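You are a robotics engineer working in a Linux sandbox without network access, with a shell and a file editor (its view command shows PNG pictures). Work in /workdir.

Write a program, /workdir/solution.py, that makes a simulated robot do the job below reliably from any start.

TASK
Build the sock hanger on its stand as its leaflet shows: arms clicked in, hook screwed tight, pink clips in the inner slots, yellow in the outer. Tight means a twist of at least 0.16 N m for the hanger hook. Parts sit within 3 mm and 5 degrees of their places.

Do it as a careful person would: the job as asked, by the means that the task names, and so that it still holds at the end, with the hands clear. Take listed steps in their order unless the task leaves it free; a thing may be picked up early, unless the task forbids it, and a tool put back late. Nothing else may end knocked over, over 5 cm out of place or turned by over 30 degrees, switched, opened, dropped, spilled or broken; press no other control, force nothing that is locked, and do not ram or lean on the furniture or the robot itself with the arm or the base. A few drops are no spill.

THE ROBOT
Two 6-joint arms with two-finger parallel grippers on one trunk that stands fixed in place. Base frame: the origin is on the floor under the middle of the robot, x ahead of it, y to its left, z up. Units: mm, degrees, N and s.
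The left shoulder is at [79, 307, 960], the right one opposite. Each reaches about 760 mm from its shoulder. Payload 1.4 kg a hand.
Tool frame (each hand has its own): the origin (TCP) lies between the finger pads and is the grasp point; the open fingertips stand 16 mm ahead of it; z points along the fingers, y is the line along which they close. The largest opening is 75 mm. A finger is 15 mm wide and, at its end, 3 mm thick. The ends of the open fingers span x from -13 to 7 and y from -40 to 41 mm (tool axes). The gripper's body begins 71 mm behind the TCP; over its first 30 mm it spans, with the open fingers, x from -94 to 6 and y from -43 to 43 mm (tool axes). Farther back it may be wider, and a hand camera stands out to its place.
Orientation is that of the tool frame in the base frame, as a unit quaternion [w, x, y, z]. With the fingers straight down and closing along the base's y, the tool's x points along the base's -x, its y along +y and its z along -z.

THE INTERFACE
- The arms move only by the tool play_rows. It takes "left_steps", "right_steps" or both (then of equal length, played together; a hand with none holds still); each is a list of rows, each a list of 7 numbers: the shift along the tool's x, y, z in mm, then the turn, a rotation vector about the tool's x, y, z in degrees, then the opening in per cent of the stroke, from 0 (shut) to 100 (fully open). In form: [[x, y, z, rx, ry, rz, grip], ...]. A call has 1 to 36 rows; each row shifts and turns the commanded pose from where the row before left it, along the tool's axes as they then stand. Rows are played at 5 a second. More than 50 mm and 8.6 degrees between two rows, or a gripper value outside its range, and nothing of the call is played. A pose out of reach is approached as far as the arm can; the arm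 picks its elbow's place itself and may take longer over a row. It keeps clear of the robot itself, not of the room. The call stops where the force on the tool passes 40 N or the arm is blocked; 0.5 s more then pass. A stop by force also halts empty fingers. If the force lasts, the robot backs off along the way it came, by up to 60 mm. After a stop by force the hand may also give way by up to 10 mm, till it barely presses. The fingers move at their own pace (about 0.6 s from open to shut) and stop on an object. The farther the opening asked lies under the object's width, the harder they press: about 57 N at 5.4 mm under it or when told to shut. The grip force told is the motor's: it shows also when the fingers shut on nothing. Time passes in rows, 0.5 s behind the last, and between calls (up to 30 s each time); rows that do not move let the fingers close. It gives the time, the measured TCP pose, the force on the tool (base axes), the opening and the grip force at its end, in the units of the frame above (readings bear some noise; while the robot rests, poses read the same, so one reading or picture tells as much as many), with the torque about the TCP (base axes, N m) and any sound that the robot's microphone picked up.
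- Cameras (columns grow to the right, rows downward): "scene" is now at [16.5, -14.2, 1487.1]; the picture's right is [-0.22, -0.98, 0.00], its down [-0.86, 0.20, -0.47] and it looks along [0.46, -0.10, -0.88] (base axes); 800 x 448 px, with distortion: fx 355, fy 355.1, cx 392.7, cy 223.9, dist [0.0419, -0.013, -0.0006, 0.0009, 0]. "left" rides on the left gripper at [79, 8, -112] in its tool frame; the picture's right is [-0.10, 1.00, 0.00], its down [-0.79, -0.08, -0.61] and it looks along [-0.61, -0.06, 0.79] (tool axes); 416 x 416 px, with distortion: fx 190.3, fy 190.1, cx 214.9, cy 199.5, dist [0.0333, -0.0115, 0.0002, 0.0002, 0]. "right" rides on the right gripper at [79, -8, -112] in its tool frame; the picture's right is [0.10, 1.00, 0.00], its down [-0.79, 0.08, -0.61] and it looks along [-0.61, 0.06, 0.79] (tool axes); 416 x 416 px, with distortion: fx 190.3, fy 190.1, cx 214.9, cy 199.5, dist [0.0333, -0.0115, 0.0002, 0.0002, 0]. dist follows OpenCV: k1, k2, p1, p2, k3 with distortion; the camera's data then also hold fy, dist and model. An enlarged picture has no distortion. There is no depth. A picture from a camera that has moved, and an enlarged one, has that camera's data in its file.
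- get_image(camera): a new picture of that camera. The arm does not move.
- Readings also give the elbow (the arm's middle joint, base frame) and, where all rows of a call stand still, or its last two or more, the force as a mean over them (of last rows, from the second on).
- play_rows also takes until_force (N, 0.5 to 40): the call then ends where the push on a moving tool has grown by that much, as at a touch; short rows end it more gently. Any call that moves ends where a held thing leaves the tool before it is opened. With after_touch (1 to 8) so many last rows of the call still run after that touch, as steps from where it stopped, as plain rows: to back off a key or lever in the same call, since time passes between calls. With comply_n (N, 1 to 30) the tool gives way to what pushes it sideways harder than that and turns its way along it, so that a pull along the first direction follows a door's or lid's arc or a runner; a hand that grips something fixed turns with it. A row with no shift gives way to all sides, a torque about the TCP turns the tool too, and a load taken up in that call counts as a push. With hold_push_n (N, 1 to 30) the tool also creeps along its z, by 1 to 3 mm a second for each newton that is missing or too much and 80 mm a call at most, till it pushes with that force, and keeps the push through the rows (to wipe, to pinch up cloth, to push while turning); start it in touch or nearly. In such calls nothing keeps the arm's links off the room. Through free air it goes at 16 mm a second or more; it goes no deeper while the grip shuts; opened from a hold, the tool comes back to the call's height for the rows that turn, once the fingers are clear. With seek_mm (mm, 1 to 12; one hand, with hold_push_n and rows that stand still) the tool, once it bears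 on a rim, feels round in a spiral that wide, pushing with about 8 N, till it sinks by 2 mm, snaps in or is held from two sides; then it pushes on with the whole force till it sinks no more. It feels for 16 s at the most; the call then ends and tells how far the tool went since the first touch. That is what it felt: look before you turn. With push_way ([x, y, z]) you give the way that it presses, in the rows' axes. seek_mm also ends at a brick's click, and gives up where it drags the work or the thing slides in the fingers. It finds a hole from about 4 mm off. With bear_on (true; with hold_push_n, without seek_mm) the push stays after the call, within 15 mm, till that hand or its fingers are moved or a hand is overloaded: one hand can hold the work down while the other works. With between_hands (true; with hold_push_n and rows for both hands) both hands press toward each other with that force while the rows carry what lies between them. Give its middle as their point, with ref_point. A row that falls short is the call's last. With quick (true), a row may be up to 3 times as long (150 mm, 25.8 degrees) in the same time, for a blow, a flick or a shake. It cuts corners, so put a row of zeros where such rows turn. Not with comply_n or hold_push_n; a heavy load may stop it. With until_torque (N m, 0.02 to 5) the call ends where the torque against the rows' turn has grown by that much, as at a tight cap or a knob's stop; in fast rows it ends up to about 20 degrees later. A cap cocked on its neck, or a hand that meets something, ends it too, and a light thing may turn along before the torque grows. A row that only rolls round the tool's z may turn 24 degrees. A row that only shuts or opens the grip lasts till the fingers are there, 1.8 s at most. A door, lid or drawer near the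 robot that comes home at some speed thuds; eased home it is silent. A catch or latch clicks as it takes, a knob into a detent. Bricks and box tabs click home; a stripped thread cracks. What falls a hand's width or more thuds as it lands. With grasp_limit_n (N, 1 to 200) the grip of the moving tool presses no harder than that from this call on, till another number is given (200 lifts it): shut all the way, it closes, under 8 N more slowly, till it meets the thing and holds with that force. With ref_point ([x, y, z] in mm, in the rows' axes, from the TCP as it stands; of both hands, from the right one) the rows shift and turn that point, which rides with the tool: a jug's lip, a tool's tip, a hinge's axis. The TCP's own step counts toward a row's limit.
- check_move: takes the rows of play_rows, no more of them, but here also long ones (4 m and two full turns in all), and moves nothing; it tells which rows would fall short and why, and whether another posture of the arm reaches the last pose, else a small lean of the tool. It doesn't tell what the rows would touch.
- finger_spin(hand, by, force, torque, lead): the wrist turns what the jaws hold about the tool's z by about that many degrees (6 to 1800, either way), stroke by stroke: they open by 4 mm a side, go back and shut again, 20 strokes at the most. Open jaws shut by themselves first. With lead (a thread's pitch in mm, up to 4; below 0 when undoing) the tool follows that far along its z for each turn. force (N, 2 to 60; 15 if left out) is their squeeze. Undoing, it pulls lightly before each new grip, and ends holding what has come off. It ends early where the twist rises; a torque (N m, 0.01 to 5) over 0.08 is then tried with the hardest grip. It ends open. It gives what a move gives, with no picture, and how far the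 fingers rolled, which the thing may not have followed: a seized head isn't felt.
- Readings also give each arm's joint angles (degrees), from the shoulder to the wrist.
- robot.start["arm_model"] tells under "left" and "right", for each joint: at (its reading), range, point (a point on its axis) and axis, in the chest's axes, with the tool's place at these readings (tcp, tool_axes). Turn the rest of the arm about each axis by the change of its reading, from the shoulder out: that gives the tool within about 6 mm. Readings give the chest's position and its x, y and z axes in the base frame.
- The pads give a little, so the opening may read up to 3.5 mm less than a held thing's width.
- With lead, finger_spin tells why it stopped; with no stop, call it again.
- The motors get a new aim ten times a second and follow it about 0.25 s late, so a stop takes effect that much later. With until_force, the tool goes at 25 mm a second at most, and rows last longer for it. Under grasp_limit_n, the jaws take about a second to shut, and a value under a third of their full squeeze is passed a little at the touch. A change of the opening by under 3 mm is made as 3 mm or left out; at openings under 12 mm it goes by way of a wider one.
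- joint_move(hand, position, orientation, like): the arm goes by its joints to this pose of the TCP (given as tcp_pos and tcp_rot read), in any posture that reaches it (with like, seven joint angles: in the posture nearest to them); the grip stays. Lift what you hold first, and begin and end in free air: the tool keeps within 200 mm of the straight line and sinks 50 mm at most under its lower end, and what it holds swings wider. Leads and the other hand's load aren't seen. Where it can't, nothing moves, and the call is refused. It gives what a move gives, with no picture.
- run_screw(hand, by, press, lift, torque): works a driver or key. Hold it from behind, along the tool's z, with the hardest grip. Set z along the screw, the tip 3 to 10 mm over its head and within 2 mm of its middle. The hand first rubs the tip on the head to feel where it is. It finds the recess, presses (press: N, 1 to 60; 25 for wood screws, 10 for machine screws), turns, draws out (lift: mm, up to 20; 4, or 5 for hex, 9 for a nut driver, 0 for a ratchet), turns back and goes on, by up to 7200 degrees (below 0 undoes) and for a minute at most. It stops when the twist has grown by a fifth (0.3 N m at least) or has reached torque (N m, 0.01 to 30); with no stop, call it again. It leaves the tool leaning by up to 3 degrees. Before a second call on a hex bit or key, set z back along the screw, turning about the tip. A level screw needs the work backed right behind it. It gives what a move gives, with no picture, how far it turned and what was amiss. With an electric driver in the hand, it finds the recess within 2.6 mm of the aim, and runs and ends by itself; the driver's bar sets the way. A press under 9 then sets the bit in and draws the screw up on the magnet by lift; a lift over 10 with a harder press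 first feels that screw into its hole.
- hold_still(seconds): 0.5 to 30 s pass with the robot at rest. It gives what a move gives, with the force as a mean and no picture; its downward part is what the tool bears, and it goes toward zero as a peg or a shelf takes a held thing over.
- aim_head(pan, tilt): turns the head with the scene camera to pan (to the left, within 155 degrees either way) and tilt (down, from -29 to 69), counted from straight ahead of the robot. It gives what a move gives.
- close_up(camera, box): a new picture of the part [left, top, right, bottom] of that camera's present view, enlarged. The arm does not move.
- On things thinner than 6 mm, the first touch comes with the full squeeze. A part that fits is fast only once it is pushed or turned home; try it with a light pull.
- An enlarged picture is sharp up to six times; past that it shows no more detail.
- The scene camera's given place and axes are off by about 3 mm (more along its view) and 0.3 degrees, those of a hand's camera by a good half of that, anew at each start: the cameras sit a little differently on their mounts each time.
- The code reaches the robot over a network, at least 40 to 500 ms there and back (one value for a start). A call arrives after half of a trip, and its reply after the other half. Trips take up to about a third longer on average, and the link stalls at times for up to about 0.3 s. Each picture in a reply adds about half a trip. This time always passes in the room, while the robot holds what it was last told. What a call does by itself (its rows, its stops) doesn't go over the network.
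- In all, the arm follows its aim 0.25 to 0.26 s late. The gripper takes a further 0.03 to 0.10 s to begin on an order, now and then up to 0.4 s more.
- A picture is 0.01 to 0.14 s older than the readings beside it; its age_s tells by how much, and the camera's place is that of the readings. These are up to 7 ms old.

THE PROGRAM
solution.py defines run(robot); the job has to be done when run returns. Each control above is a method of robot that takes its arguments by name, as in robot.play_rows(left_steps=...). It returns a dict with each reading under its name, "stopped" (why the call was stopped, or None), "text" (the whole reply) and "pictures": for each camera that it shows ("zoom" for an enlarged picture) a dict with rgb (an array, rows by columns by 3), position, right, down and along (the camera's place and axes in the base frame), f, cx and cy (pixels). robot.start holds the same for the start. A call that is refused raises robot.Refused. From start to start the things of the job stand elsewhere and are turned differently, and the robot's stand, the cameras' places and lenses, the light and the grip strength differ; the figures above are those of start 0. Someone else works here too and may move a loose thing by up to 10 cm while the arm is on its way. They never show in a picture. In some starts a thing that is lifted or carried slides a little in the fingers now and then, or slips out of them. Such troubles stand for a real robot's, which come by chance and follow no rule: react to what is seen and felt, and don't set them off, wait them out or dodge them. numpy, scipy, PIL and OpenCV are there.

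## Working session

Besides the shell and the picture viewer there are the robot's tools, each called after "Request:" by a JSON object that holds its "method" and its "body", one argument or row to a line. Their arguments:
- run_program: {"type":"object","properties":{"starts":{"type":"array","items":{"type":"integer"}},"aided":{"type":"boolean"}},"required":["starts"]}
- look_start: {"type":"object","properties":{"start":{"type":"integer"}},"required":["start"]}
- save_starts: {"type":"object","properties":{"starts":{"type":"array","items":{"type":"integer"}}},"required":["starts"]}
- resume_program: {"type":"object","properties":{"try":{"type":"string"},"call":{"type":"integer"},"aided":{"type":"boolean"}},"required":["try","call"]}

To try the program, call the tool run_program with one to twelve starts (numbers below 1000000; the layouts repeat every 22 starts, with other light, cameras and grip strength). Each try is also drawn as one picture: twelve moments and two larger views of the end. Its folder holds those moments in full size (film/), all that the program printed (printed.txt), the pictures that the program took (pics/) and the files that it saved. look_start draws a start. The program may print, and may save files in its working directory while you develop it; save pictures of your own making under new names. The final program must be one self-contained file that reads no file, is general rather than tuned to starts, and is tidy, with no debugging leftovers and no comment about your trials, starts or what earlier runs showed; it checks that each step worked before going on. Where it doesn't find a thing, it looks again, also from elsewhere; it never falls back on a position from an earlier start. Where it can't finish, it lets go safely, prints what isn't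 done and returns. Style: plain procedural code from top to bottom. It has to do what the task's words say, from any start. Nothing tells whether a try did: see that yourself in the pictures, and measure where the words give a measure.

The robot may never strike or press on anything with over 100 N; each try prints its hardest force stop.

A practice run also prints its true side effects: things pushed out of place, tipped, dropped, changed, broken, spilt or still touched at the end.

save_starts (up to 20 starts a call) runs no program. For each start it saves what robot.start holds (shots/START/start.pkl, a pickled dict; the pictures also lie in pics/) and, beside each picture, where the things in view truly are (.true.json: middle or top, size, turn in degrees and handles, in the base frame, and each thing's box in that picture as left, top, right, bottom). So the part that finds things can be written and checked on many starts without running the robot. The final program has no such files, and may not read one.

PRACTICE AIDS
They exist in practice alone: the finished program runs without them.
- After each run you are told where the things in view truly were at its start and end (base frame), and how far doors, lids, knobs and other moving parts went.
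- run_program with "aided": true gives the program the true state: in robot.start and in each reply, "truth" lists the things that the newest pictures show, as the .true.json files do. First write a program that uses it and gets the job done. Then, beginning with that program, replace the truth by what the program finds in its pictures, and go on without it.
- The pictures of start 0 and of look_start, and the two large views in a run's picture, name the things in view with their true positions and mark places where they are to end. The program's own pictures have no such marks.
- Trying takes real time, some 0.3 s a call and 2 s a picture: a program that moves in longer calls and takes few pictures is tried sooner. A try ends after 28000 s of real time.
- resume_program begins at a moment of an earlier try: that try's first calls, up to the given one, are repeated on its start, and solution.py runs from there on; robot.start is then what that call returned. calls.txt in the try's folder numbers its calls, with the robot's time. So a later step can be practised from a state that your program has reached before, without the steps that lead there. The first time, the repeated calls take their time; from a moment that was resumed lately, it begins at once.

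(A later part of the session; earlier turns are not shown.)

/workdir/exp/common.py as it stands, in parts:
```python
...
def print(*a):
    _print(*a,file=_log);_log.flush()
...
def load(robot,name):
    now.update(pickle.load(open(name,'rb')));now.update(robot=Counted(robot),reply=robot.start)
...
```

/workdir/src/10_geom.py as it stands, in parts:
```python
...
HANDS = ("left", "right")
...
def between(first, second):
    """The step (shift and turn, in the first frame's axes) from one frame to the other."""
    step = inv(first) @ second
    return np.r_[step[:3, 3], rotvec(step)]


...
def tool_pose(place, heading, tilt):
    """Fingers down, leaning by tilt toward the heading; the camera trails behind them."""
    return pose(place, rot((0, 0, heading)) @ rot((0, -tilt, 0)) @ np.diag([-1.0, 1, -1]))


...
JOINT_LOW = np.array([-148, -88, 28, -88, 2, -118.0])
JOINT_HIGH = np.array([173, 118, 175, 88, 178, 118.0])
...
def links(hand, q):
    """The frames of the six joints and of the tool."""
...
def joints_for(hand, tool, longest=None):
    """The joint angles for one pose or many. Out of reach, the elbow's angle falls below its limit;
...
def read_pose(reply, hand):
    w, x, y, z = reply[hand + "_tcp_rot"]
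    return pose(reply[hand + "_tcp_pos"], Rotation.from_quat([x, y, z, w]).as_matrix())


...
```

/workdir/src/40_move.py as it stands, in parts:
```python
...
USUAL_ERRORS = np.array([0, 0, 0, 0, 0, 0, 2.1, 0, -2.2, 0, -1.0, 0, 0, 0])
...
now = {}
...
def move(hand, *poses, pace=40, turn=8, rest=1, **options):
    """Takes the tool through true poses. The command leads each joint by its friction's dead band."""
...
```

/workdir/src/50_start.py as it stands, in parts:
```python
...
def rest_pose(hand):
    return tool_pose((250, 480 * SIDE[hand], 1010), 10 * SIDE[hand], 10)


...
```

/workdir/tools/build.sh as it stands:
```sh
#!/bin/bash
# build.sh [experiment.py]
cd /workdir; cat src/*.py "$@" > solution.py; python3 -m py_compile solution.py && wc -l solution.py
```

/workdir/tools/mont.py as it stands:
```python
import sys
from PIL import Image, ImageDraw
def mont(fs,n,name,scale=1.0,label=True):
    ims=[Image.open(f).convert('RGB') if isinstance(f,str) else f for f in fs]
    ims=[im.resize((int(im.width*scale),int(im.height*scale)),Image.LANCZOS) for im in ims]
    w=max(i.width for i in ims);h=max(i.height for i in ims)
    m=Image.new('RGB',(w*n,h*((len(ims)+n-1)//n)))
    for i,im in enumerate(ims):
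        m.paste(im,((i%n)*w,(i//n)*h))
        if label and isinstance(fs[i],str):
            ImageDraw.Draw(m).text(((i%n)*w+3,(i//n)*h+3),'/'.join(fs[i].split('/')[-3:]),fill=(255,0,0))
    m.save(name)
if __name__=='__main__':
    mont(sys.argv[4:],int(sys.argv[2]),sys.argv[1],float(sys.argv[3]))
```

Request:
{"method": "run_program", "body": {
  "starts": [0,1,3,4,6]
}}

```text
start 0: the program ran to its end; ended at 104 s after 81 calls; force stops 0; side effects: none; picture: runs/026_start0/film.png
truly, at the start (base frame, mm): hanger arm middle [307.0, 125.0, 738.0], turned -85.0 degrees; pink hanger clip middle [352.0, -205.0, 769.0], turned -112.0 degrees; yellow hanger clip middle [336.0, -246.0, 769.0], turned -112.0 degrees; hanger arm middle [355.0, 129.0, 738.0], turned -85.0 degrees; pink hanger clip middle [377.0, -262.0, 769.0], turned -112.0 degrees; yellow hanger clip middle [393.0, -221.0, 769.0], turned -112.0 degrees; hanger arm middle [402.0, 134.0, 738.0], turned -85.0 degrees; pink hanger clip middle [434.0, -237.0, 769.0], turned -112.0 degrees; yellow hanger clip middle [418.0, -278.0, 769.0], turned -112.0 degrees; hanger arm middle [450.0, 138.0, 738.0], turned -85.0 degrees; pink hanger clip middle [459.0, -294.0, 769.0], turned -112.0 degrees; yellow hanger clip middle [475.0, -253.0, 769.0], turned -112.0 degrees; hanger arm middle [498.0, 143.0, 738.0], turned -85.0 degrees; pink hanger clip middle [516.0, -270.0, 769.0], turned -112.0 degrees; yellow hanger clip middle [500.0, -311.0, 769.0], turned -112.0 degrees; hanger arm middle [546.0, 147.0, 738.0], turned -85.0 degrees
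truly, at the end (base frame, mm): hanger arm middle [317.0, -78.0, 726.0], turned -40.0 degrees; pink hanger clip middle [352.0, -205.0, 769.0], turned -112.0 degrees; yellow hanger clip middle [336.0, -246.0, 769.0], turned -112.0 degrees; hanger arm middle [355.0, 129.0, 738.0], turned -85.0 degrees; pink hanger clip middle [377.0, -262.0, 769.0], turned -112.0 degrees; yellow hanger clip middle [393.0, -221.0, 769.0], turned -112.0 degrees; hanger arm middle [402.0, 134.0, 738.0], turned -85.0 degrees; yellow hanger clip middle [418.0, -278.0, 769.0], turned -112.0 degrees; hanger arm middle [450.0, 138.0, 738.0], turned -85.0 degrees; hanger arm middle [498.0, 143.0, 738.0], turned -85.0 degrees; pink hanger clip middle [516.0, -270.0, 769.0], turned -112.0 degrees; hanger arm middle [546.0, 147.0, 738.0], turned -85.0 degrees; pink hanger clip middle [541.0, -327.0, 769.0], turned -112.0 degrees; yellow hanger clip middle [557.0, -286.0, 769.0], turned -112.0 degrees; hanger hook middle [628.0, 67.0, 733.0], turned 15.0 degrees; arm rest middle [428.0, 138.0, 729.0], turned -85.0 degrees
e "solution.py", line 1565, in <lambda>
    (main if 'main' in globals() else lambda r:_run(Counted(r)))(robot)
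                                               ~~~~^^^^^^^^^^^^
  File "solution.py", line 1511, in run
    bring(kind)
    ~~~~~^^^^^^
  File "solution.py", line 1499, in bring
    pick(thing, hand, grip)
    ~~~~^^^^^^^^^^^^^^^^^^^
  File "solution.py", line 1271, in pick
    check_grip()
    ~~~~~~~~~~^^
  File "solution.py", line 1231, in check_grip
    raise Trouble("the fingers do not hold the %s part" % holding["kind"])
<run_path>.Trouble: the fingers do not hold the arm part

calls 81 real 71 built 0

start 1: the program ran to its end; ended at 78 s after 62 calls; force stops 0; side effects: none; picture: runs/026_start1/film.png
truly, at the start (base frame, mm): hanger arm middle [321.0, 73.0, 738.0], turned -43.0 degrees; pink hanger clip middle [418.0, -100.0, 769.0], turned -75.0 degrees; yellow hanger clip middle [429.0, -142.0, 769.0], turned -75.0 degrees; hanger arm middle [228.0, 293.0, 726.0], turned 33.0 degrees; pink hanger clip middle [472.0, -131.0, 769.0], turned -75.0 degrees; yellow hanger clip middle [460.0, -88.0, 769.0], turned -75.0 degrees; hanger arm middle [386.0, 144.0, 738.0], turned -43.0 degrees; pink hanger clip middle [503.0, -77.0, 769.0], turned -75.0 degrees; yellow hanger clip middle [514.0, -119.0, 769.0], turned -75.0 degrees; hanger arm middle [418.0, 179.0, 738.0], turned -43.0 degrees; pink hanger clip middle [557.0, -108.0, 769.0], turned -75.0 degrees; yellow hanger clip middle [545.0, -65.0, 769.0], turned -75.0 degrees; hanger arm middle [451.0, 214.0, 738.0], turned -43.0 degrees; pink hanger clip middle [588.0, -54.0, 769.0], turned -75.0 degrees; yellow hanger clip middle [599.0, -96.0, 769.0], turned -75.0 degrees; hanger arm middle [484.0, 249.0, 738.0], turned -43.0 degrees
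truly, at the end (base frame, mm): hanger arm middle [316.0, 77.0, 738.0], turned -43.0 degrees; pink hanger clip middle [418.0, -100.0, 769.0], turned -75.0 degrees; yellow hanger clip middle [429.0, -142.0, 769.0], turned -75.0 degrees; hanger arm middle [228.0, 293.0, 726.0], turned 33.0 degrees; pink hanger clip middle [472.0, -131.0, 769.0], turned -75.0 degrees; yellow hanger clip middle [460.0, -88.0, 769.0], turned -75.0 degrees; hanger arm middle [386.0, 144.0, 738.0], turned -43.0 degrees; pink hanger clip middle [503.0, -77.0, 769.0], turned -75.0 degrees; yellow hanger clip middle [514.0, -119.0, 769.0], turned -75.0 degrees; hanger arm middle [418.0, 179.0, 738.0], turned -43.0 degrees; pink hanger clip middle [557.0, -108.0, 769.0], turned -75.0 degrees; yellow hanger clip middle [545.0, -65.0, 769.0], turned -75.0 degrees; hanger arm middle [451.0, 214.0, 738.0], turned -43.0 degrees; pink hanger clip middle [588.0, -54.0, 769.0], turned -75.0 degrees; yellow hanger clip middle [599.0, -96.0, 769.0], turned -75.0 degrees; hanger arm middle [484.0, 249.0, 738.0], turned -43.0 degrees
_run(Counted(r)))(robot)
    ~~~~~~~~~~~~~~~~~~~~~~~~~~~~~~~~~~~~~~~~~~~~~~~~~~~~~~~~~~~~^^^^^^^
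  File "solution.py", line 1565, in <lambda>
    (main if 'main' in globals() else lambda r:_run(Counted(r)))(robot)
                                               ~~~~^^^^^^^^^^^^
  File "solution.py", line 1511, in run
    bring(kind)
    ~~~~~^^^^^^
  File "solution.py", line 1499, in bring
    pick(thing, hand, grip)
    ~~~~^^^^^^^^^^^^^^^^^^^
  File "solution.py", line 1277, in pick
    raise Trouble("the %s part does not come free" % kind)
<run_path>.Trouble: the arm part does not come free

calls 62 real 57 built 0

start 3: the program ran to its end; ended at 583 s after 371 calls; force stops 0; side effects: sh hook is still touched; picture: runs/026_start3/film.png
truly, at the start (base frame, mm): hanger arm middle [320.0, 313.0, 738.0], turned -117.0 degrees; pink hanger clip middle [308.0, -247.0, 769.0], turned -79.0 degrees; yellow hanger clip middle [316.0, -291.0, 769.0], turned -79.0 degrees; hanger arm middle [363.0, 291.0, 738.0], turned -117.0 degrees; pink hanger clip middle [360.0, -282.0, 769.0], turned -79.0 degrees; yellow hanger clip middle [352.0, -239.0, 769.0], turned -79.0 degrees; hanger arm middle [405.0, 269.0, 738.0], turned -117.0 degrees; pink hanger clip middle [395.0, -231.0, 769.0], turned -79.0 degrees; yellow hanger clip middle [403.0, -274.0, 769.0], turned -79.0 degrees; hanger arm middle [470.0, -55.0, 726.0], turned 122.0 degrees; pink hanger clip middle [446.0, -266.0, 769.0], turned -79.0 degrees; yellow hanger clip middle [438.0, -223.0, 769.0], turned -79.0 degrees; hanger arm middle [491.0, 225.0, 738.0], turned -117.0 degrees; pink hanger clip middle [481.0, -215.0, 769.0], turned -79.0 degrees; yellow hanger clip middle [489.0, -258.0, 769.0], turned -79.0 degrees; hanger arm middle [533.0, 203.0, 738.0], turned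 -117.0 degrees
truly, at the end (base frame, mm): hanger arm middle [622.0, 16.0, 810.0], turned 30.0 degrees; pink hanger clip middle [308.0, -247.0, 769.0], turned -79.0 degrees; yellow hanger clip middle [316.0, -291.0, 769.0], turned -79.0 degrees; hanger arm middle [557.0, 55.0, 810.0], turned 90.0 degrees; pink hanger clip middle [360.0, -282.0, 769.0], turned -79.0 degrees; yellow hanger clip middle [352.0, -239.0, 769.0], turned -79.0 degrees; hanger arm middle [489.0, -56.0, 810.0], turned -151.0 degrees; pink hanger clip middle [395.0, -231.0, 769.0], turned -79.0 degrees; yellow hanger clip middle [403.0, -274.0, 769.0], turned -79.0 degrees; hanger arm middle [620.0, -60.0, 810.0], turned -30.0 degrees; pink hanger clip middle [446.0, -266.0, 769.0], turned -79.0 degrees; yellow hanger clip middle [438.0, -223.0, 769.0], turned -79.0 degrees; hanger arm middle [491.0, 19.0, 810.0], turned 150.0 degrees; pink hanger clip middle [481.0, -215.0, 769.0], turned -79.0 degrees; yellow hanger clip middle [489.0, -258.0, 769.0], turned -79.0 degrees; hanger arm middle [553.0, -96.0, 810.0], turned -90.0 degrees
lambda r:_run(Counted(r)))(robot)
                                               ~~~~^^^^^^^^^^^^
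  File "solution.py", line 1511, in run
    bring(kind)
    ~~~~~^^^^^^
  File "solution.py", line 1501, in bring
    onto_table(hand, stop, slant)
    ~~~~~~~~~~^^^^^^^^^^^^^^^^^^^
  File "solution.py", line 1337, in onto_table
    stop["frame"] = find(hand, stop, stop["frame"], 15)
                    ~~~~^^^^^^^^^^^^^^^^^^^^^^^^^^^^^^^
  File "solution.py", line 1224, in find
    raise Trouble("a %s part is not where it was seen" % kind)
<run_path>.Trouble: a hook part is not where it was seen

calls 371 real 384 built 6

start 4: the program ran to its end; ended at 210 s after 130 calls; force stops 0; side effects: sh arm0 is still touched; picture: runs/026_start4/film.png
truly, at the start (base frame, mm): hanger arm middle [309.0, 266.0, 738.0], turned -102.0 degrees; pink hanger clip middle [278.0, -187.0, 769.0], turned -89.0 degrees; yellow hanger clip middle [279.0, -231.0, 769.0], turned -89.0 degrees; hanger arm middle [356.0, 256.0, 738.0], turned -102.0 degrees; pink hanger clip middle [323.0, -230.0, 769.0], turned -89.0 degrees; yellow hanger clip middle [322.0, -186.0, 769.0], turned -89.0 degrees; hanger arm middle [403.0, 246.0, 738.0], turned -102.0 degrees; pink hanger clip middle [366.0, -185.0, 769.0], turned -89.0 degrees; yellow hanger clip middle [367.0, -229.0, 769.0], turned -89.0 degrees; hanger arm middle [450.0, 236.0, 738.0], turned -102.0 degrees; pink hanger clip middle [411.0, -228.0, 769.0], turned -89.0 degrees; yellow hanger clip middle [410.0, -184.0, 769.0], turned -89.0 degrees; hanger arm middle [497.0, 226.0, 738.0], turned -102.0 degrees; pink hanger clip middle [454.0, -183.0, 769.0], turned -89.0 degrees; yellow hanger clip middle [455.0, -227.0, 769.0], turned -89.0 degrees; hanger arm middle [544.0, 216.0, 738.0], turned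 -102.0 degrees
truly, at the end (base frame, mm): hanger arm middle [568.0, 15.0, 821.0], turned 30.0 degrees; pink hanger clip middle [278.0, -187.0, 769.0], turned -89.0 degrees; yellow hanger clip middle [279.0, -231.0, 769.0], turned -89.0 degrees; hanger arm middle [356.0, 256.0, 738.0], turned -102.0 degrees; pink hanger clip middle [323.0, -230.0, 769.0], turned -89.0 degrees; yellow hanger clip middle [322.0, -186.0, 769.0], turned -89.0 degrees; hanger arm middle [403.0, 246.0, 738.0], turned -102.0 degrees; pink hanger clip middle [366.0, -185.0, 769.0], turned -89.0 degrees; yellow hanger clip middle [367.0, -229.0, 769.0], turned -89.0 degrees; hanger arm middle [450.0, 236.0, 738.0], turned -102.0 degrees; pink hanger clip middle [411.0, -228.0, 769.0], turned -89.0 degrees; yellow hanger clip middle [410.0, -184.0, 769.0], turned -89.0 degrees; hanger arm middle [497.0, 226.0, 738.0], turned -102.0 degrees; pink hanger clip middle [454.0, -183.0, 769.0], turned -89.0 degrees; yellow hanger clip middle [455.0, -227.0, 769.0], turned -89.0 degrees; hanger arm middle [544.0, 216.0, 738.0], turned -102.0 degrees
solution.py", line 1565, in <lambda>
    (main if 'main' in globals() else lambda r:_run(Counted(r)))(robot)
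                                               ~~~~^^^^^^^^^^^^
  File "solution.py", line 1511, in run
    bring(kind)
    ~~~~~^^^^^^
  File "solution.py", line 1503, in bring
    dict(pocket=into_pocket, stud=onto_stud, slot=into_slot)[stop["site"]](hand, stop)
    ~~~~~~~~~~~~~~~~~~~~~~~~~~~~~~~~~~~~~~~~~~~~~~~~~~~~~~~~~~~~~~~~~~~~~~^^^^^^^^^^^^
  File "solution.py", line 1362, in into_pocket
    raise Trouble("an arm does not click in")
<run_path>.Trouble: an arm does not click in

calls 130 real 142 built 0

start 6: the program ran to its end; ended at 116 s after 80 calls; force stops 0; side effects: none; picture: runs/026_start6/film.png
truly, at the start (base frame, mm): hanger arm middle [256.0, 144.0, 738.0], turned -107.0 degrees; pink hanger clip middle [345.0, -268.0, 769.0], turned -99.0 degrees; yellow hanger clip middle [339.0, -312.0, 769.0], turned -99.0 degrees; hanger arm middle [302.0, 130.0, 738.0], turned -107.0 degrees; pink hanger clip middle [382.0, -318.0, 769.0], turned -99.0 degrees; yellow hanger clip middle [389.0, -275.0, 769.0], turned -99.0 degrees; hanger arm middle [426.0, 278.0, 726.0], turned 170.0 degrees; pink hanger clip middle [432.0, -282.0, 769.0], turned -99.0 degrees; yellow hanger clip middle [426.0, -325.0, 769.0], turned -99.0 degrees; hanger arm middle [393.0, 102.0, 738.0], turned -107.0 degrees; pink hanger clip middle [469.0, -332.0, 769.0], turned -99.0 degrees; yellow hanger clip middle [476.0, -288.0, 769.0], turned -99.0 degrees; hanger arm middle [439.0, 88.0, 738.0], turned -107.0 degrees; pink hanger clip middle [519.0, -295.0, 769.0], turned -99.0 degrees; yellow hanger clip middle [512.0, -339.0, 769.0], turned -99.0 degrees; hanger arm middle [485.0, 73.0, 738.0], turned -107.0 degrees
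truly, at the end (base frame, mm): hanger arm middle [330.0, -99.0, 726.0], turned 0.0 degrees; pink hanger clip middle [345.0, -268.0, 769.0], turned -99.0 degrees; yellow hanger clip middle [339.0, -312.0, 769.0], turned -99.0 degrees; hanger arm middle [302.0, 130.0, 738.0], turned -107.0 degrees; pink hanger clip middle [382.0, -318.0, 769.0], turned -99.0 degrees; yellow hanger clip middle [389.0, -275.0, 769.0], turned -99.0 degrees; hanger arm middle [426.0, 278.0, 726.0], turned 170.0 degrees; pink hanger clip middle [432.0, -282.0, 769.0], turned -99.0 degrees; yellow hanger clip middle [426.0, -325.0, 769.0], turned -99.0 degrees; hanger arm middle [393.0, 102.0, 738.0], turned -107.0 degrees; pink hanger clip middle [469.0, -332.0, 769.0], turned -99.0 degrees; yellow hanger clip middle [476.0, -288.0, 769.0], turned -99.0 degrees; hanger arm middle [439.0, 88.0, 738.0], turned -107.0 degrees; pink hanger clip middle [519.0, -295.0, 769.0], turned -99.0 degrees; yellow hanger clip middle [512.0, -339.0, 769.0], turned -99.0 degrees; hanger arm middle [485.0, 73.0, 738.0], turned -107.0 degrees
e "solution.py", line 1565, in <lambda>
    (main if 'main' in globals() else lambda r:_run(Counted(r)))(robot)
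                                               ~~~~^^^^^^^^^^^^
  File "solution.py", line 1511, in run
    bring(kind)
    ~~~~~^^^^^^
  File "solution.py", line 1499, in bring
    pick(thing, hand, grip)
    ~~~~^^^^^^^^^^^^^^^^^^^
  File "solution.py", line 1271, in pick
    check_grip()
    ~~~~~~~~~~^^
  File "solution.py", line 1231, in check_grip
    raise Trouble("the fingers do not hold the %s part" % holding["kind"])
<run_path>.Trouble: the fingers do not hold the arm part

calls 80 real 77 built 0
```

```bash
cd /workdir && for s in 0 1 4 6; do echo "## $s"; grep -v '^ *File\|^    [ ~^a-z(]' runs/026_start$s/log.txt | cut -c1-220; done
```

```text
## 0
--- call 50 real 45
55.3 arm table [301. 200. 737.] left -> table None via [11.0, 8.8, 0.0, 0.0, 0.4, 4.2]
   fit 1 find l 0.92 386 [-0.75  2.3   2.38 -0.26  0.68  0.18]
   fit 2 find l 0.9 278 [ 0.71  0.17 -0.57  0.15  0.07  0.03]
   fit 3 in_hand l 0.91 148 [ 0.87  0.28 -1.09 -0.8   0.15 -0.3 ]
   fit 4 in_hand l 0.96 113 [-0.2   0.09  0.18  0.2   0.13  0.03]
   play#66 onto_table  l t 82.4 [278.4  -46.3  755.55]  F [-0.1 -0.9 -2. ] op 10.8 stopped in row 2 (left hand): the force on the tool changed by as much as was asked; the commanded pose now lies on the row's line, as fa
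   fit 5 find l 0.95 423 [-3.24 -0.22  0.32  0.12  0.07  0.02]
--- call 69 real 63
85.5 arm table [260. -30. 734.] right -> pocket ('arm', 0)  [4.0, 5.7, 0.0, 0.0, 0.4, 4.2]
   play#72 travel  r t 97.5 [282.34 -50.56 784.94]  F [-1.8 -3.2  0.9] op 28.4  ["right hand out of reach, approached as far as the arm can: row 25 (row 25: the arm would meet the robot's body; short by 8.0 mm and 1.0 de
   fit 6 find r 0.87 374 [-3.04  3.32 -0.62  0.07  0.28  0.12]
   play#75 pick  r t 99.5 [280.64 -47.46 785.49]  F [ 1.   0.1 -2.1] op 28.4  ["right hand out of reach, approached as far as the arm can: row 1 (row 1: the arm would meet the robot's body; short by 9.0 mm and 0.0 degree
   fit 7 find r 0.83 271 [-0.1  -0.24  0.18  0.04  0.3   0.09]
   play#77 pick  r t 100.4 [280.64 -47.36 785.58]  F [ 0.7  0.4 -1.4] op 28.4  ["right hand out of reach, approached as far as the arm can: row 1 (row 1: the arm would meet the robot's body; short by 9.0 mm and 0.0 degre
   play#78 settle  r t 101.1 [280.64 -47.36 785.58]  F [ 1.2  0.6 -0.6] op 28.4  ["right hand out of reach, approached as far as the arm can: row 1 (row 1: the arm would meet the robot's body; short by 19.0 mm and 0.0 de
   play#79 settle  r t 101.9 [280.64 -47.36 785.58]  F [ 0.8  0.5 -1.5] op 28.4  ["right hand out of reach, approached as far as the arm can: row 1 (row 1: the arm would meet the robot's body; short by 18.0 mm and 0.0 de
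   play#80 settle  r t 102.7 [280.64 -47.36 785.69]  F [ 1.1 -0.8 -1.3] op 28.4  ["right hand out of reach, approached as far as the arm can: row 1 (row 1: the arm would meet the robot's body; short by 18.0 mm and 0.0 de
Traceback (most recent call last):
<run_path>.Trouble: the fingers do not hold the arm part

## 1
--- call 50 real 47
55.1 arm table [266. 129. 737.] left -> table None via [4.0, 11.4, 7.2, 0.1, 0.2, 4.0]
   fit 1 find l 0.91 387 [-0.36 -0.08  0.74  0.11  0.21 -0.04]
   fit 2 find l 0.9 308 [ 0.63 -0.39  0.15 -0.06  0.36 -0.1 ]
   play#62 <genexpr>  l t 78.2 [282.87 114.65 796.46]  F [-0.5  0.3 -0.5] op 0.0 stopped in row 3 (left hand): the held thing left the tool; the commanded pose is now the measured one ['stopped in row 3 (left hand): the 
Traceback (most recent call last):
<run_path>.Trouble: the arm part does not come free

## 4
--- call 50 real 54
72.8 arm table [329. 347. 738.] left -> pocket ('arm', 0)  [5.9, 0.0, 0.0, 0.1, 1.0, 5.1]
   fit 1 find l 0.97 245 [ 1.18  1.18 -0.62 -1.09 -0.73 -0.24]
   fit 2 find l 0.96 236 [-0.16  0.06 -0.42 -0.56 -0.08 -0.08]
   fit 3 in_hand l 0.95 196 [-0.4  -0.02 -0.38 -0.86 -0.42  0.19]
   fit 4 in_hand l 0.88 182 [-0.02  0.21  0.09  0.21  0.13 -0.18]
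   fit 5 see_hub l 0.94 198 [ 1.08 -0.38  1.06 -0.04  0.27 -0.12]
   fit 6 in_hand l 0.88 182 [-0.01  0.02  0.06  0.05  0.03 -0.03]
   fit 7 see_hub l 0.96 199 [-0.37 -0.64  0.78 -0.39  0.36 -0.21]
   play#79 bring 12 l t 132.1 [528.57  -2.61 826.37]  F [-0.6 -2.6 13.8] op 10.8  
   play#80 bring 26 l t 134.6 [528.32  -2.   823.1 ]  F [-8.7 -1.4 26.8] op 10.8  
   play#81 bring 30 l t 137.2 [527.23  -0.67 817.84]  F [-11.5   0.   29. ] op 10.8  
   fit 8 in_hand l 0.91 189 [-0.53  0.08 -0.27 -0.36  2.13 -0.14]
   fit 9 see_hub l 0.93 214 [ 0.6  -0.    0.54 -0.3   0.23  0.06]
   fit 10 in_hand l 0.92 186 [ 0.   -0.11  0.71 -0.37  0.92  0.09]
   fit 11 see_hub l 0.89 168 [-0.22 -0.68  0.75  0.04  0.35 -0.42]
   play#101 bring 12 l t 164.2 [528.11  -3.84 827.36]  F [-0.9 -3.4 13.4] op 10.8  
   play#102 bring 26 l t 166.7 [528.33  -2.76 823.97]  F [-9.8 -2.5 25.5] op 10.8  
   play#103 bring 30 l t 169.2 [526.96  -1.56 818.03]  F [-12.9  -0.5  29.3] op 10.8  
   fit 12 in_hand l 0.91 188 [-0.55  0.13 -0.15 -0.36  2.3  -0.18]
   fit 13 see_hub l 0.95 183 [ 0.12 -0.12  0.23 -0.07  0.14  0.57]
   fit 14 in_hand l 0.91 184 [-0.03 -0.23  0.81 -0.82  0.74  0.13]
   fit 15 see_hub l 0.86 139 [-1.1  -0.56 -0.39 -0.03  0.06 -0.05]
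   play#123 bring 12 l t 196.8 [527.14  -3.54 827.51]  F [-4.1 -0.7 12.5] op 10.8  
   play#124 bring 26 l t 199.3 [527.17  -2.98 824.87]  F [-13.2   0.7  25.6] op 10.8  
   play#125 bring 30 l t 201.9 [525.69  -1.03 819.04]  F [-12.4  -2.5  29.1] op 10.8  
Traceback (most recent call last):
<run_path>.Trouble: an arm does not click in

## 6
--- call 50 real 48
60.0 arm table [289. 215. 738.] left -> table None via [8.0, 0.2, 0.0, 0.0, 0.2, 4.1]
   fit 1 find l 0.89 390 [-1.23  2.41  1.95 -0.43  0.81  0.01]
   fit 2 find l 0.87 274 [ 1.26  0.12 -0.97  0.2  -0.62 -0.13]
   fit 3 in_hand l 0.82 141 [ 1.18 -0.1  -1.58  0.03 -0.07  0.1 ]
   play#63 travel  l t 91.8 [287.5  -98.86 789.1 ]  F [-1.5  3.7  1.4] op 10.6  ["left hand out of reach, approached as far as the arm can: row 2 (row 2: the arm would meet the robot's body; short by 8.0 mm and 0.0 degre
   fit 4 in_hand l 0.87 103 [ 0.37  0.28 -0.3   0.32 -0.19 -0.21]
   play#65 onto_table  l t 92.9 [287.81 -99.06 788.68]  F [-1.3  1.3  1.1] op 10.6  ["left hand out of reach, approached as far as the arm can: row 1 (row 1: the arm would meet the robot's body; short by 9.0 mm and 0.0 d
   play#66 onto_table  l t 94.3 [287.81 -99.06 788.68]  F [-0.2  1.9  0.3] op 10.6  ["left hand out of reach, approached as far as the arm can: row 4 (row 4: the arm would meet the robot's body; short by 3.0 mm and 0.0 d
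   fit 5 find l 0.93 351 [-1.86  0.73  0.57  1.23 -0.02 -0.27]
--- call 69 real 70
97.6 arm table [264. -99. 734.] right -> pocket ('arm', 0)  [1.0, 0.2, 0.0, 0.0, 0.2, 1.0]
   fit 6 find r 0.91 320 [ 0.29  0.82 -0.21 -1.11  0.27  0.18]
   play#74 pick  r t 110.5 [287.56 -99.7  774.63]  F [-1.8 -2.3  1.2] op 28.5  ["right hand out of reach, approached as far as the arm can: row 2 (row 2: the arm would meet the robot's body; short by 4.0 mm and 0.0 degre
   fit 7 find r 0.86 271 [ 0.38  0.53 -1.53 -0.33 -0.34  0.14]
   play#76 pick  r t 111.5 [287.46 -99.7  774.63]  F [-1.5 -1.9  1.2] op 28.5  ["right hand out of reach, approached as far as the arm can: row 1 (row 1: the arm would meet the robot's body; short by 8.0 mm and 0.0 degre
   play#77 settle  r t 112.4 [287.56 -99.7  774.63]  F [-1.5 -2.1  1.4] op 28.5  ["right hand out of reach, approached as far as the arm can: row 1 (row 1: the arm would meet the robot's body; short by 13.0 mm and 1.0 de
   play#78 settle  r t 113.3 [287.56 -99.6  774.63]  F [-1.1 -2.6  1.4] op 28.5  ["right hand out of reach, approached as far as the arm can: row 1 (row 1: the arm would meet the robot's body; short by 13.0 mm and 1.0 de
   play#79 settle  r t 114.1 [287.56 -99.6  774.63]  F [-1.4 -1.7  1.8] op 28.5  ["right hand out of reach, approached as far as the arm can: row 1 (row 1: the arm would meet the robot's body; short by 13.0 mm and 1.0 de
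Traceback (most recent call last):
<run_path>.Trouble: the fingers do not hold the arm part
```

```bash
cd /workdir && grep -v '^ *File\|^    [ ~^a-z(]' runs/026_start3/log.txt | cut -c1-200
```

```text
--- call 50 real 52
63.1 arm table [ 508. -117.  734.] right -> pocket ('arm', 5)  [7.3, 0.6, 0.0, 3.3, 4.9, 11.0]
   fit 1 find r 0.92 362 [ 0.05  0.2  -1.32  0.2  -0.33 -0.04]
   fit 2 find r 0.95 340 [-0.13 -0.18  0.59  0.06  0.03  0.16]
   fit 3 in_hand r 0.94 128 [ 0.24  0.16  0.4  -0.56  0.09 -0.19]
   fit 4 in_hand r 0.83 125 [ 0.26 -0.04  0.07 -0.02  0.06  0.2 ]
   fit 5 see_hub r 0.92 605 [ 0.25  0.83  0.08 -0.09  0.02  0.22]
   fit 6 in_hand r 0.84 125 [-0.19  0.03  0.04  0.08  0.02 -0.02]
   fit 7 see_hub r 0.95 590 [ 0.71 -0.24  0.85  0.03 -0.06 -0.2 ]
   play#80 bring 12 r t 119.2 [574.17 -30.3  823.33]  F [-2.6  2.3 12.9] op 10.5  
   play#81 bring 26 r t 121.5 [574.3  -31.6  818.23]  F [-11.4   2.   25.7] op 10.5  ['heard: snap']
--- call 85 real 89
127.5 arm table [443. 340. 738.] left -> pocket ('arm', 3)  [0.6, 3.3]
   fit 8 find l 0.9 259 [ 1.12  2.51 -0.3   0.36 -0.95 -0.07]
   fit 9 find l 0.79 222 [ 0.33 -0.05 -0.5  -0.33 -0.02 -0.16]
   fit 10 in_hand l 0.87 205 [-0.88 -0.21  0.92 -1.19  0.12  0.19]
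   fit 11 in_hand l 0.78 142 [ 0.18  0.36  0.   -0.05  0.01 -0.3 ]
   fit 12 see_hub l 0.98 124 [ 1.12  0.56 -0.24 -0.04 -0.03 -0.18]
   fit 13 in_hand l 0.7 149 [-0.2   0.02  0.05 -0.11  0.03 -0.  ]
   fit 14 see_hub l 1.0 66 [ 0.54  0.23  0.02 -0.09 -0.28 -0.68]
   play#118 bring 12 l t 176.1 [524.07 -34.99 821.2 ]  F [-9.4  3.2 12.5] op 10.8  
   play#119 bring 26 l t 178.4 [524.3  -34.48 816.58]  F [-14.7  -1.5  24.4] op 10.8  ['heard: snap']
--- call 124 real 123
185.7 arm table [399. 361. 738.] left -> pocket ('arm', 1)  [0.8]
   fit 15 find l 0.86 245 [ 1.2   3.3  -1.52  0.35 -1.03 -0.2 ]
   fit 16 find l 0.86 237 [-0.66 -0.39 -0.21 -0.06  0.03  0.06]
   fit 17 in_hand l 0.86 240 [-0.05  0.12  0.    0.13  0.18  0.17]
   fit 18 in_hand l 0.73 198 [ 0.    0.01  0.18  0.39  0.18 -0.  ]
   fit 19 see_hub l 0.89 387 [-1.   -0.63 -0.51 -0.19 -0.07  0.68]
   fit 20 in_hand l 0.76 198 [ 0.04  0.01 -0.03 -0.09 -0.03 -0.03]
   fit 21 see_hub l 0.92 464 [ 1.22  0.25  0.89 -0.37 -0.1   0.21]
   play#156 bring 12 l t 230.0 [556.3   15.82 823.8 ]  F [-8.3  6.6 12.4] op 10.5  
   play#157 bring 26 l t 232.3 [555.21  14.53 818.41]  F [-5.2  9.5 24.5] op 10.8  ['heard: snap']
--- call 162 real 158
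239.7 arm table [357. 384. 738.] left -> table None via [11.1, 1.1, 8.7]
   fit 22 find l 0.9 239 [-0.31  2.39 -1.46  0.16 -0.91  0.04]
   fit 23 find l 0.89 230 [-0.07  0.44 -0.1  -0.03 -0.03 -0.08]
   fit 24 in_hand l 0.92 188 [ 0.07  0.09  0.34 -0.14  0.29  0.02]
   fit 25 in_hand l 0.83 181 [-0.01 -0.05 -0.26  0.28 -0.04  0.19]
   play#179 onto_table  l t 268.8 [288.48 -64.69 750.94]  F [-0.6 -0.2 -2. ] op 10.8 stopped in row 3 (left hand): the force on the tool changed by as much as was asked; the commanded pose now lies on
   fit 26 find l 0.93 245 [ 1.39  2.23 -0.82 -0.58 -0.7  -0.22]
--- call 182 real 176
272.2 arm table [262. -85. 732.] right -> pocket ('arm', 0)  [4.1, 1.1, 5.9]
   fit 27 find r 0.9 364 [ 2.3  -0.15 -0.91 -0.21  0.71  0.02]
   fit 28 find r 0.84 279 [ 1.05  1.23 -0.74 -0.06 -0.3   0.18]
   fit 29 in_hand r 0.97 132 [ 1.51  0.04 -0.26 -2.53 -0.55 -0.03]
   fit 30 in_hand r 0.84 106 [-0.19  0.09 -0.39  0.46 -0.3  -0.05]
   fit 31 see_hub r 0.86 838 [ 0.39  0.59  0.03 -0.05 -0.12 -0.6 ]
   fit 32 in_hand r 0.74 107 [-0.    0.08 -0.2   0.16 -0.14 -0.04]
   fit 33 see_hub r 0.83 808 [ 0.51  0.63  0.95 -0.14 -0.19 -0.07]
   play#213 bring 12 r t 321.0 [575.18  -8.93 825.26]  F [-2.8 -1.8 14.4] op 10.8  
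   play#214 bring 26 r t 323.3 [574.8   -9.65 820.66]  F [-13.1  -7.2  26.9] op 10.8  ['heard: snap']
--- call 218 real 211
329.8 arm table [571. 273. 738.] left -> table None via [1.0, 8.5]
   fit 34 find l 0.91 237 [ 0.25  0.56 -1.34 -0.02 -1.11 -0.21]
   fit 35 find l 0.88 228 [ 0.23  0.14 -0.68  0.   -0.13 -0.01]
   fit 36 in_hand l 0.92 187 [-0.3  -0.01  1.57 -0.47  0.72  0.16]
   fit 37 in_hand l 0.88 180 [ 0.15  0.03 -0.24  0.07 -0.14  0.04]
   play#235 onto_table  l t 363.2 [ 350.2  -144.95  752.03]  F [-1.2  2.4 -1. ] op 10.8 stopped in row 2 (left hand): the force on the tool changed by as much as was asked; the commanded pose now lies
   fit 38 find l 0.95 244 [ 1.6  -1.63  0.29 -0.55 -0.18  0.26]
--- call 238 real 234
366.6 arm table [ 377. -166.  733.] right -> pocket ('arm', 4)  [1.0, 1.5]
   fit 39 find r 0.85 234 [ 1.25 -2.01 -2.15  0.81  0.01  0.18]
   fit 40 find r 0.79 239 [-0.06 -0.27  0.06 -0.4   0.04 -0.13]
   fit 41 in_hand r 0.86 272 [-0.07 -0.42 -0.63 -1.47  0.04  0.54]
   fit 42 in_hand r 0.8 200 [-1.18  0.29  0.07  1.03  0.24 -0.33]
   fit 43 see_hub r 0.74 270 [-0.92 -2.37  0.93 -0.08  0.06  0.23]
   fit 44 in_hand r 0.82 195 [ 0.15  0.02 -0.13 -0.15 -0.1  -0.04]
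   fit 45 see_hub r 0.74 336 [-0.94 -2.68  1.18  0.02  0.11  0.15]
   play#271 bring 12 r t 420.0 [555.4  -54.42 825.13]  F [ 1.9 -3.9 14.4] op 10.5  
   play#272 bring 26 r t 422.4 [554.18 -53.21 819.93]  F [-2.4 -9.9 25.9] op 10.5  ['heard: snap']
--- call 276 real 274
428.4 arm table [528. 295. 738.] left -> pocket ('arm', 2)  [1.0]
   fit 46 find l 0.92 238 [ 0.28  1.33 -0.54  0.04 -0.78 -0.  ]
   fit 47 find l 0.9 229 [-0.14 -0.49 -0.49 -0.04  0.03  0.06]
   fit 48 in_hand l 0.95 191 [ 0.32 -0.14 -0.23 -0.37  0.63  0.43]
   fit 49 in_hand l 0.88 184 [ 0.07  0.27 -0.18  0.37 -0.02 -0.23]
   fit 50 see_hub l 0.77 534 [ 1.79  0.37  0.14 -0.05  0.22  0.28]
   fit 51 in_hand l 0.85 184 [ 0.    0.15 -0.12  0.22 -0.09 -0.12]
   fit 52 see_hub l 0.7 488 [ 1.64  0.04  0.87 -0.3   0.16 -0.09]
   play#304 bring 12 l t 470.8 [532.09  -1.99 835.06]  F [-6.   4.7 13.1] op 10.8  
   fit 53 in_hand l 0.85 184 [-0.01 -0.1   0.05 -0.28  0.02  0.03]
   fit 54 see_hub l 0.74 548 [ 0.08 -0.91  1.06 -0.08  0.24 -0.29]
   fit 55 in_hand l 0.9 184 [ 0.01 -0.05  0.02 -0.04  0.    0.02]
   fit 56 see_hub l 0.75 509 [-0.13 -0.73 -0.04 -0.21  0.24 -0.09]
   play#321 bring 12 l t 490.0 [528.99  -3.   826.79]  F [-0.7 -0.5 14. ] op 10.8  
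   play#322 bring 26 l t 492.3 [528.51  -2.39 822.59]  F [-11.8   6.7  26. ] op 10.8  ['heard: snap']
--- call 325 real 321
497.1 hook table [622. 172. 742.] left -> table None via [24.8]
   fit 57 find l 0.73 306 [ 1.42 -1.53  2.06 -0.17 -0.1  -3.49]
   fit 58 find l 0.62 293 [-1.72 -1.29 -0.34  0.21 -0.4  -0.83]
   fit 59 in_hand l 0.79 248 [-0.64  2.39  0.99 -0.16 -2.07 -1.54]
   fit 60 in_hand l 0.7 249 [-0.06  0.45 -0.48 -1.65 -0.04 -0.25]
   play#345 onto_table  l t 535.3 [323.4  -36.27 757.98]  F [-1.   0.  -1.2] op 35.6 stopped in row 2 (left hand): the force on the tool changed by as much as was asked; the commanded pose now lies on
   fit 61 find l 0.82 325 [ 2.12 -0.11  1.87 -0.85 -0.42  4.35]
--- call 348 real 351
538.7 hook table [326. -35. 741.] right -> table None via [10.7]
   fit 62 find r 0.72 378 [-0.82  1.69 -0.07 -2.98  0.17  8.92]
   fit 63 find r 0.69 378 [ 2.05  0.39 -0.18 -0.17 -0.47  1.64]
   fit 64 in_hand r 0.75 322 [ 0.17 -0.3   0.44  0.86 -0.31 -1.67]
   play#365 travel  r t 577.5 [338.9  -77.66 803.01]  F [-2.9 -6.2  1.9] op 36.0  ['right hand out of reach, approached as far as the arm can: row 1 (row 1: joint 4 at its end (1 is at the shoulder); 
   fit 65 in_hand r 0.63 323 [ 0.11 -0.02 -0.06 -0.08 -0.26 -0.66]
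   play#367 onto_table  r t 578.7 [337.85 -80.08 801.71]  F [ 1.6  3.7 -1.5] op 36.0  ['right hand out of reach, approached as far as the arm can: row 1 (row 1: joint 4 at its end (1 is at the shoulde
   play#368 onto_table  r t 580.0 [335.96 -83.59 800.82]  F [ 0.4 -0.7  1.5] op 36.0 stopped in row 3 (right hand): the force on the tool changed by as much as was asked; the commanded pose now lies o
   play#370 release  r t 582.9 [335.86 -85.75 806.96]  F [ 1.3  3.8 -3. ] op 63.9  ['right hand out of reach, approached as far as the arm can: row 2 (row 2: joint 4 at its end (1 is at the shoulder);
   fit 66 find r 0.23 314 [ -8.88 -20.03   0.15  -1.73   3.59   7.56]
Traceback (most recent call last):
<run_path>.Trouble: a hook part is not where it was seen
```

```bash
cd /workdir && cat > tools/fits.py <<'EOF'
import sys;sys.path.insert(0,'/workdir/tools')
from mont import mont
from PIL import Image
d=sys.argv[1];ims=[]
for a in sys.argv[2:]:
    r,n=a.split(':') if ':' in a else (d,a)
    ims.append(Image.open(f'/workdir/runs/{r}/fit{int(n):03d}.jpg').resize((480,480)))
mont(ims,min(3,len(ims)),'/tmp/a.png',1)
EOF
python3 tools/fits.py 026_start3 14 45 51 52 58 026_start4:7; python3 - <<'EOF'
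import pickle
s=pickle.load(open('/workdir/shots/0/start.pkl','rb'))
print([(j['range']) for j in s['arm_model']['left']['joints']] if 'joints' in s['arm_model']['left'] else s['arm_model']['left'])
EOF
grep -n "^365\|^367" runs/026_start3/calls.txt | cut -c1-300; grep "joint 4" runs/026_start3/log.txt | head -1
```

```text
{'at': [-21.38, 5.93, 0.0, 91.84, 82.43, 90.44, -21.18], 'range': [[-148.0, 173.0], [-88.0, 118.0], [0.0, 0.0], [2.0, 175.0], [-88.0, 88.0], [2.0, 178.0], [-118.0, 118.0]], 'point': [[60.0, 300.0, -40.9], [78.6, 307.3, 0.0], [78.6, 307.3, 0.0], [104.0, 317.2, 262.6], [337.6, 408.6, 288.9], [374.2, 423.0, 214.8], [337.2, 408.8, 179.6]], 'axis': [[0.0, 0.0, -1.0], [-0.3645, 0.9312, 0.0], [0.0, 0.0, 0.0], [-0.3645, 0.9312, 0.0], [-0.3645, 0.9312, 0.0], [0.9312, 0.3645, -0.0034], [0.006, -0.006, 1.0]], 'slides': [False, False, False, False, False, False, False], 'tcp': [292.4, 409.4, 48.9], 'tool_axes': [[-1.0, -0.0035, 0.0059], [-0.0034, 1.0, 0.006], [-0.006, 0.006, -1.0]]}
365:365 577.5 s play_rows
367:367 578.7 s play_rows
   play#365 travel  r t 577.5 [338.9  -77.66 803.01]  F [-2.9 -6.2  1.9] op 36.0  ['right hand out of reach, approached as far as the arm can: row 1 (row 1: joint 4 at its end (1 is at the shoulder); short by 6.0 mm and 4.0 degrees)']
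```

View /tmp/a.png

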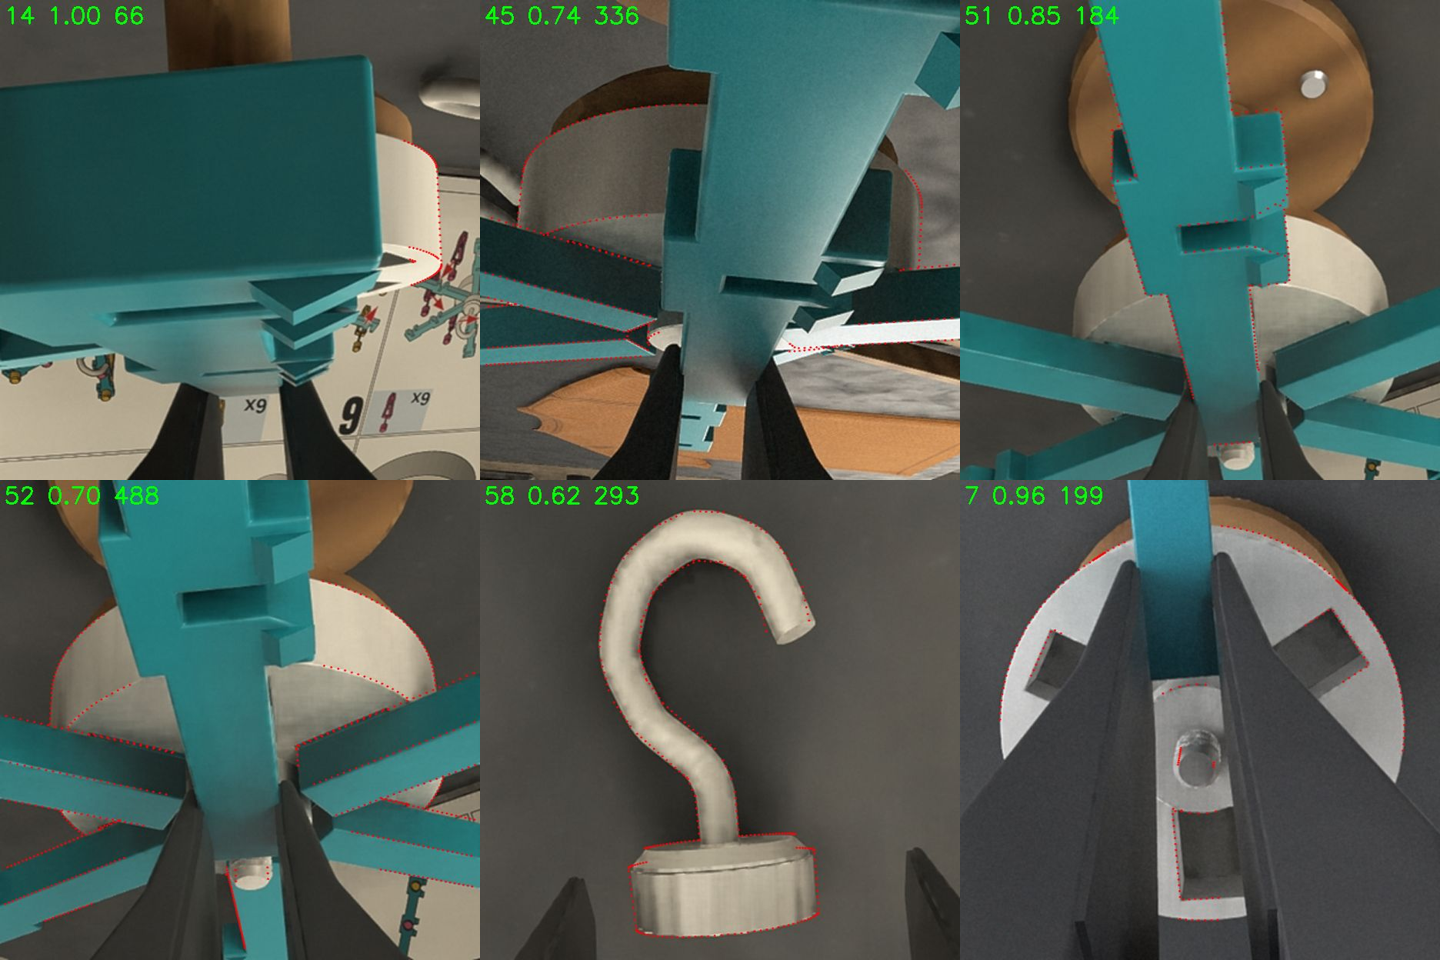

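```bash
cd /workdir && python3 -c "
import sys;sys.path.insert(0,'tools')
from mont import mont
from PIL import Image
mont([Image.open('runs/026_start3/fit%03d.jpg'%n).resize((832,832)) for n in (52,56)],2,'/tmp/a.png',1)"
```

```text
(no output)
```

View /tmp/a.png

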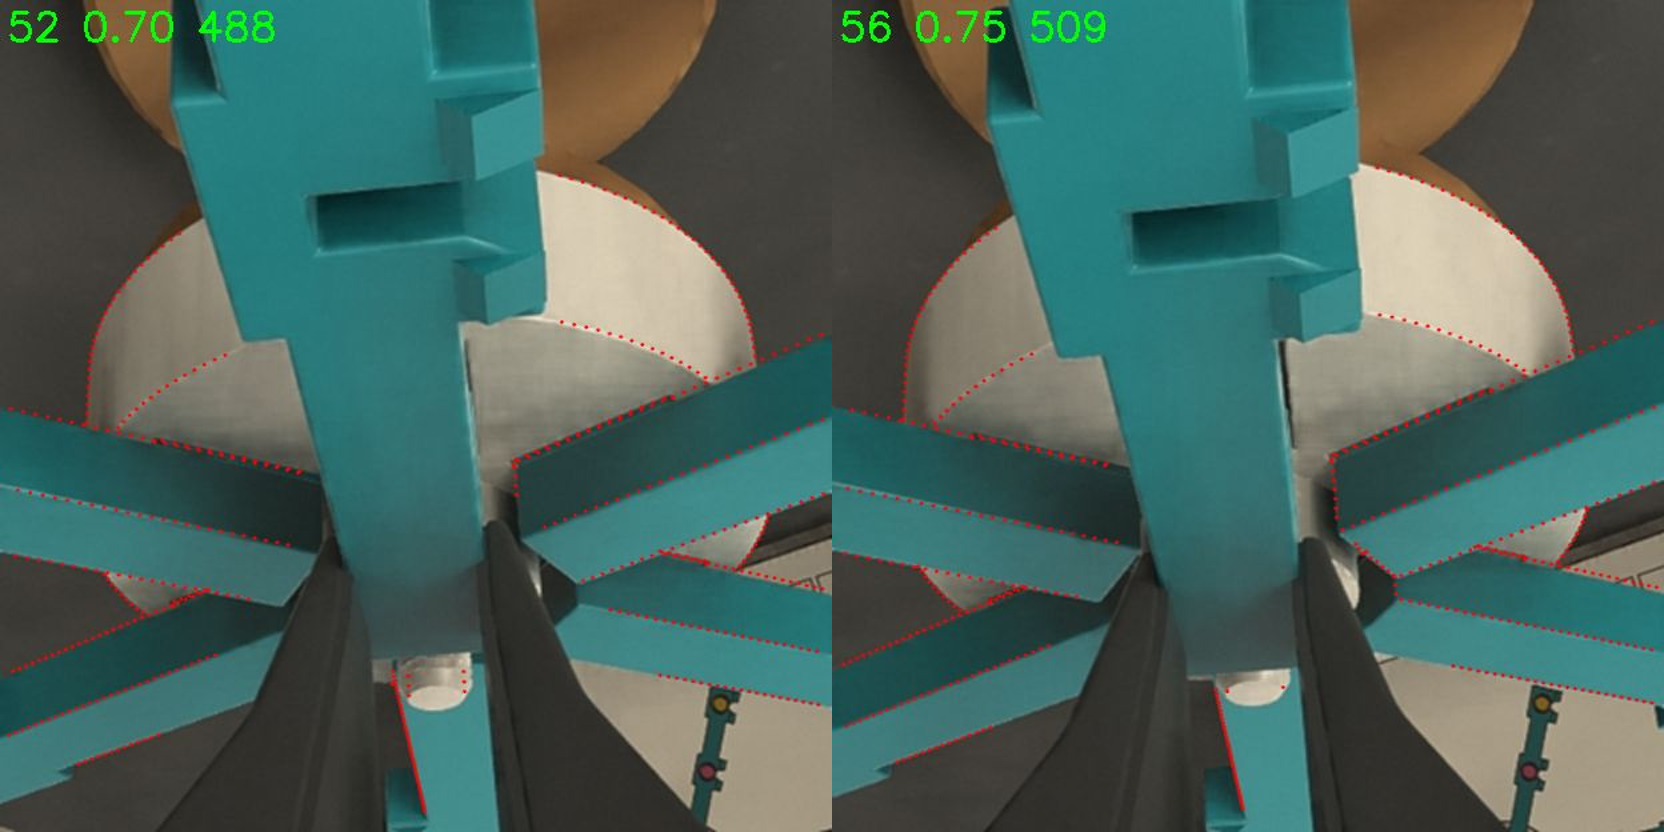

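```bash
cd /workdir && cat > exp/b1.py <<'EOF'
def main(robot):
    rng=np.random.default_rng(int(abs(robot.start['left_tcp_pos'][0])*10));out=[]
    now.update(robot=robot,reply=robot.start,width={h:75 for h in HANDS},errors={h:USUAL_ERRORS*0 for h in HANDS},slack={h:np.zeros(6) for h in HANDS})
    move('right',rest_pose('right'));move('left',tool_pose((450,100,900),-30,10))
    A=read_pose(now['reply'],'left')
    while len(out)<450:
        T=tool_pose((rng.uniform(200,420),rng.uniform(-300,450),rng.uniform(735,1000)),rng.uniform(-150,150),rng.uniform(-60,60))
        q=joints_for('left',T)
        if np.minimum(q-JOINT_LOW,JOINT_HIGH-q).min()<2:continue
        q0=joints_for('left',A);n=6
        P=[A]+[links('left',q0+(q-q0)*(i+1)/n)[-1] for i in range(n)]
        rows=[[*map(float,between(a,b)),100.] for a,b in zip(P,P[1:])]
        try:r=robot.check_move(left_steps=rows);t=r['text']
        except Exception as e:t='REF '+str(e)
        out.append((P,t))
    pickle.dump(out,open('probe.pkl','wb'))
EOF
tools/build.sh exp/common.py exp/b1.py
```

```text
1584 solution.py
```

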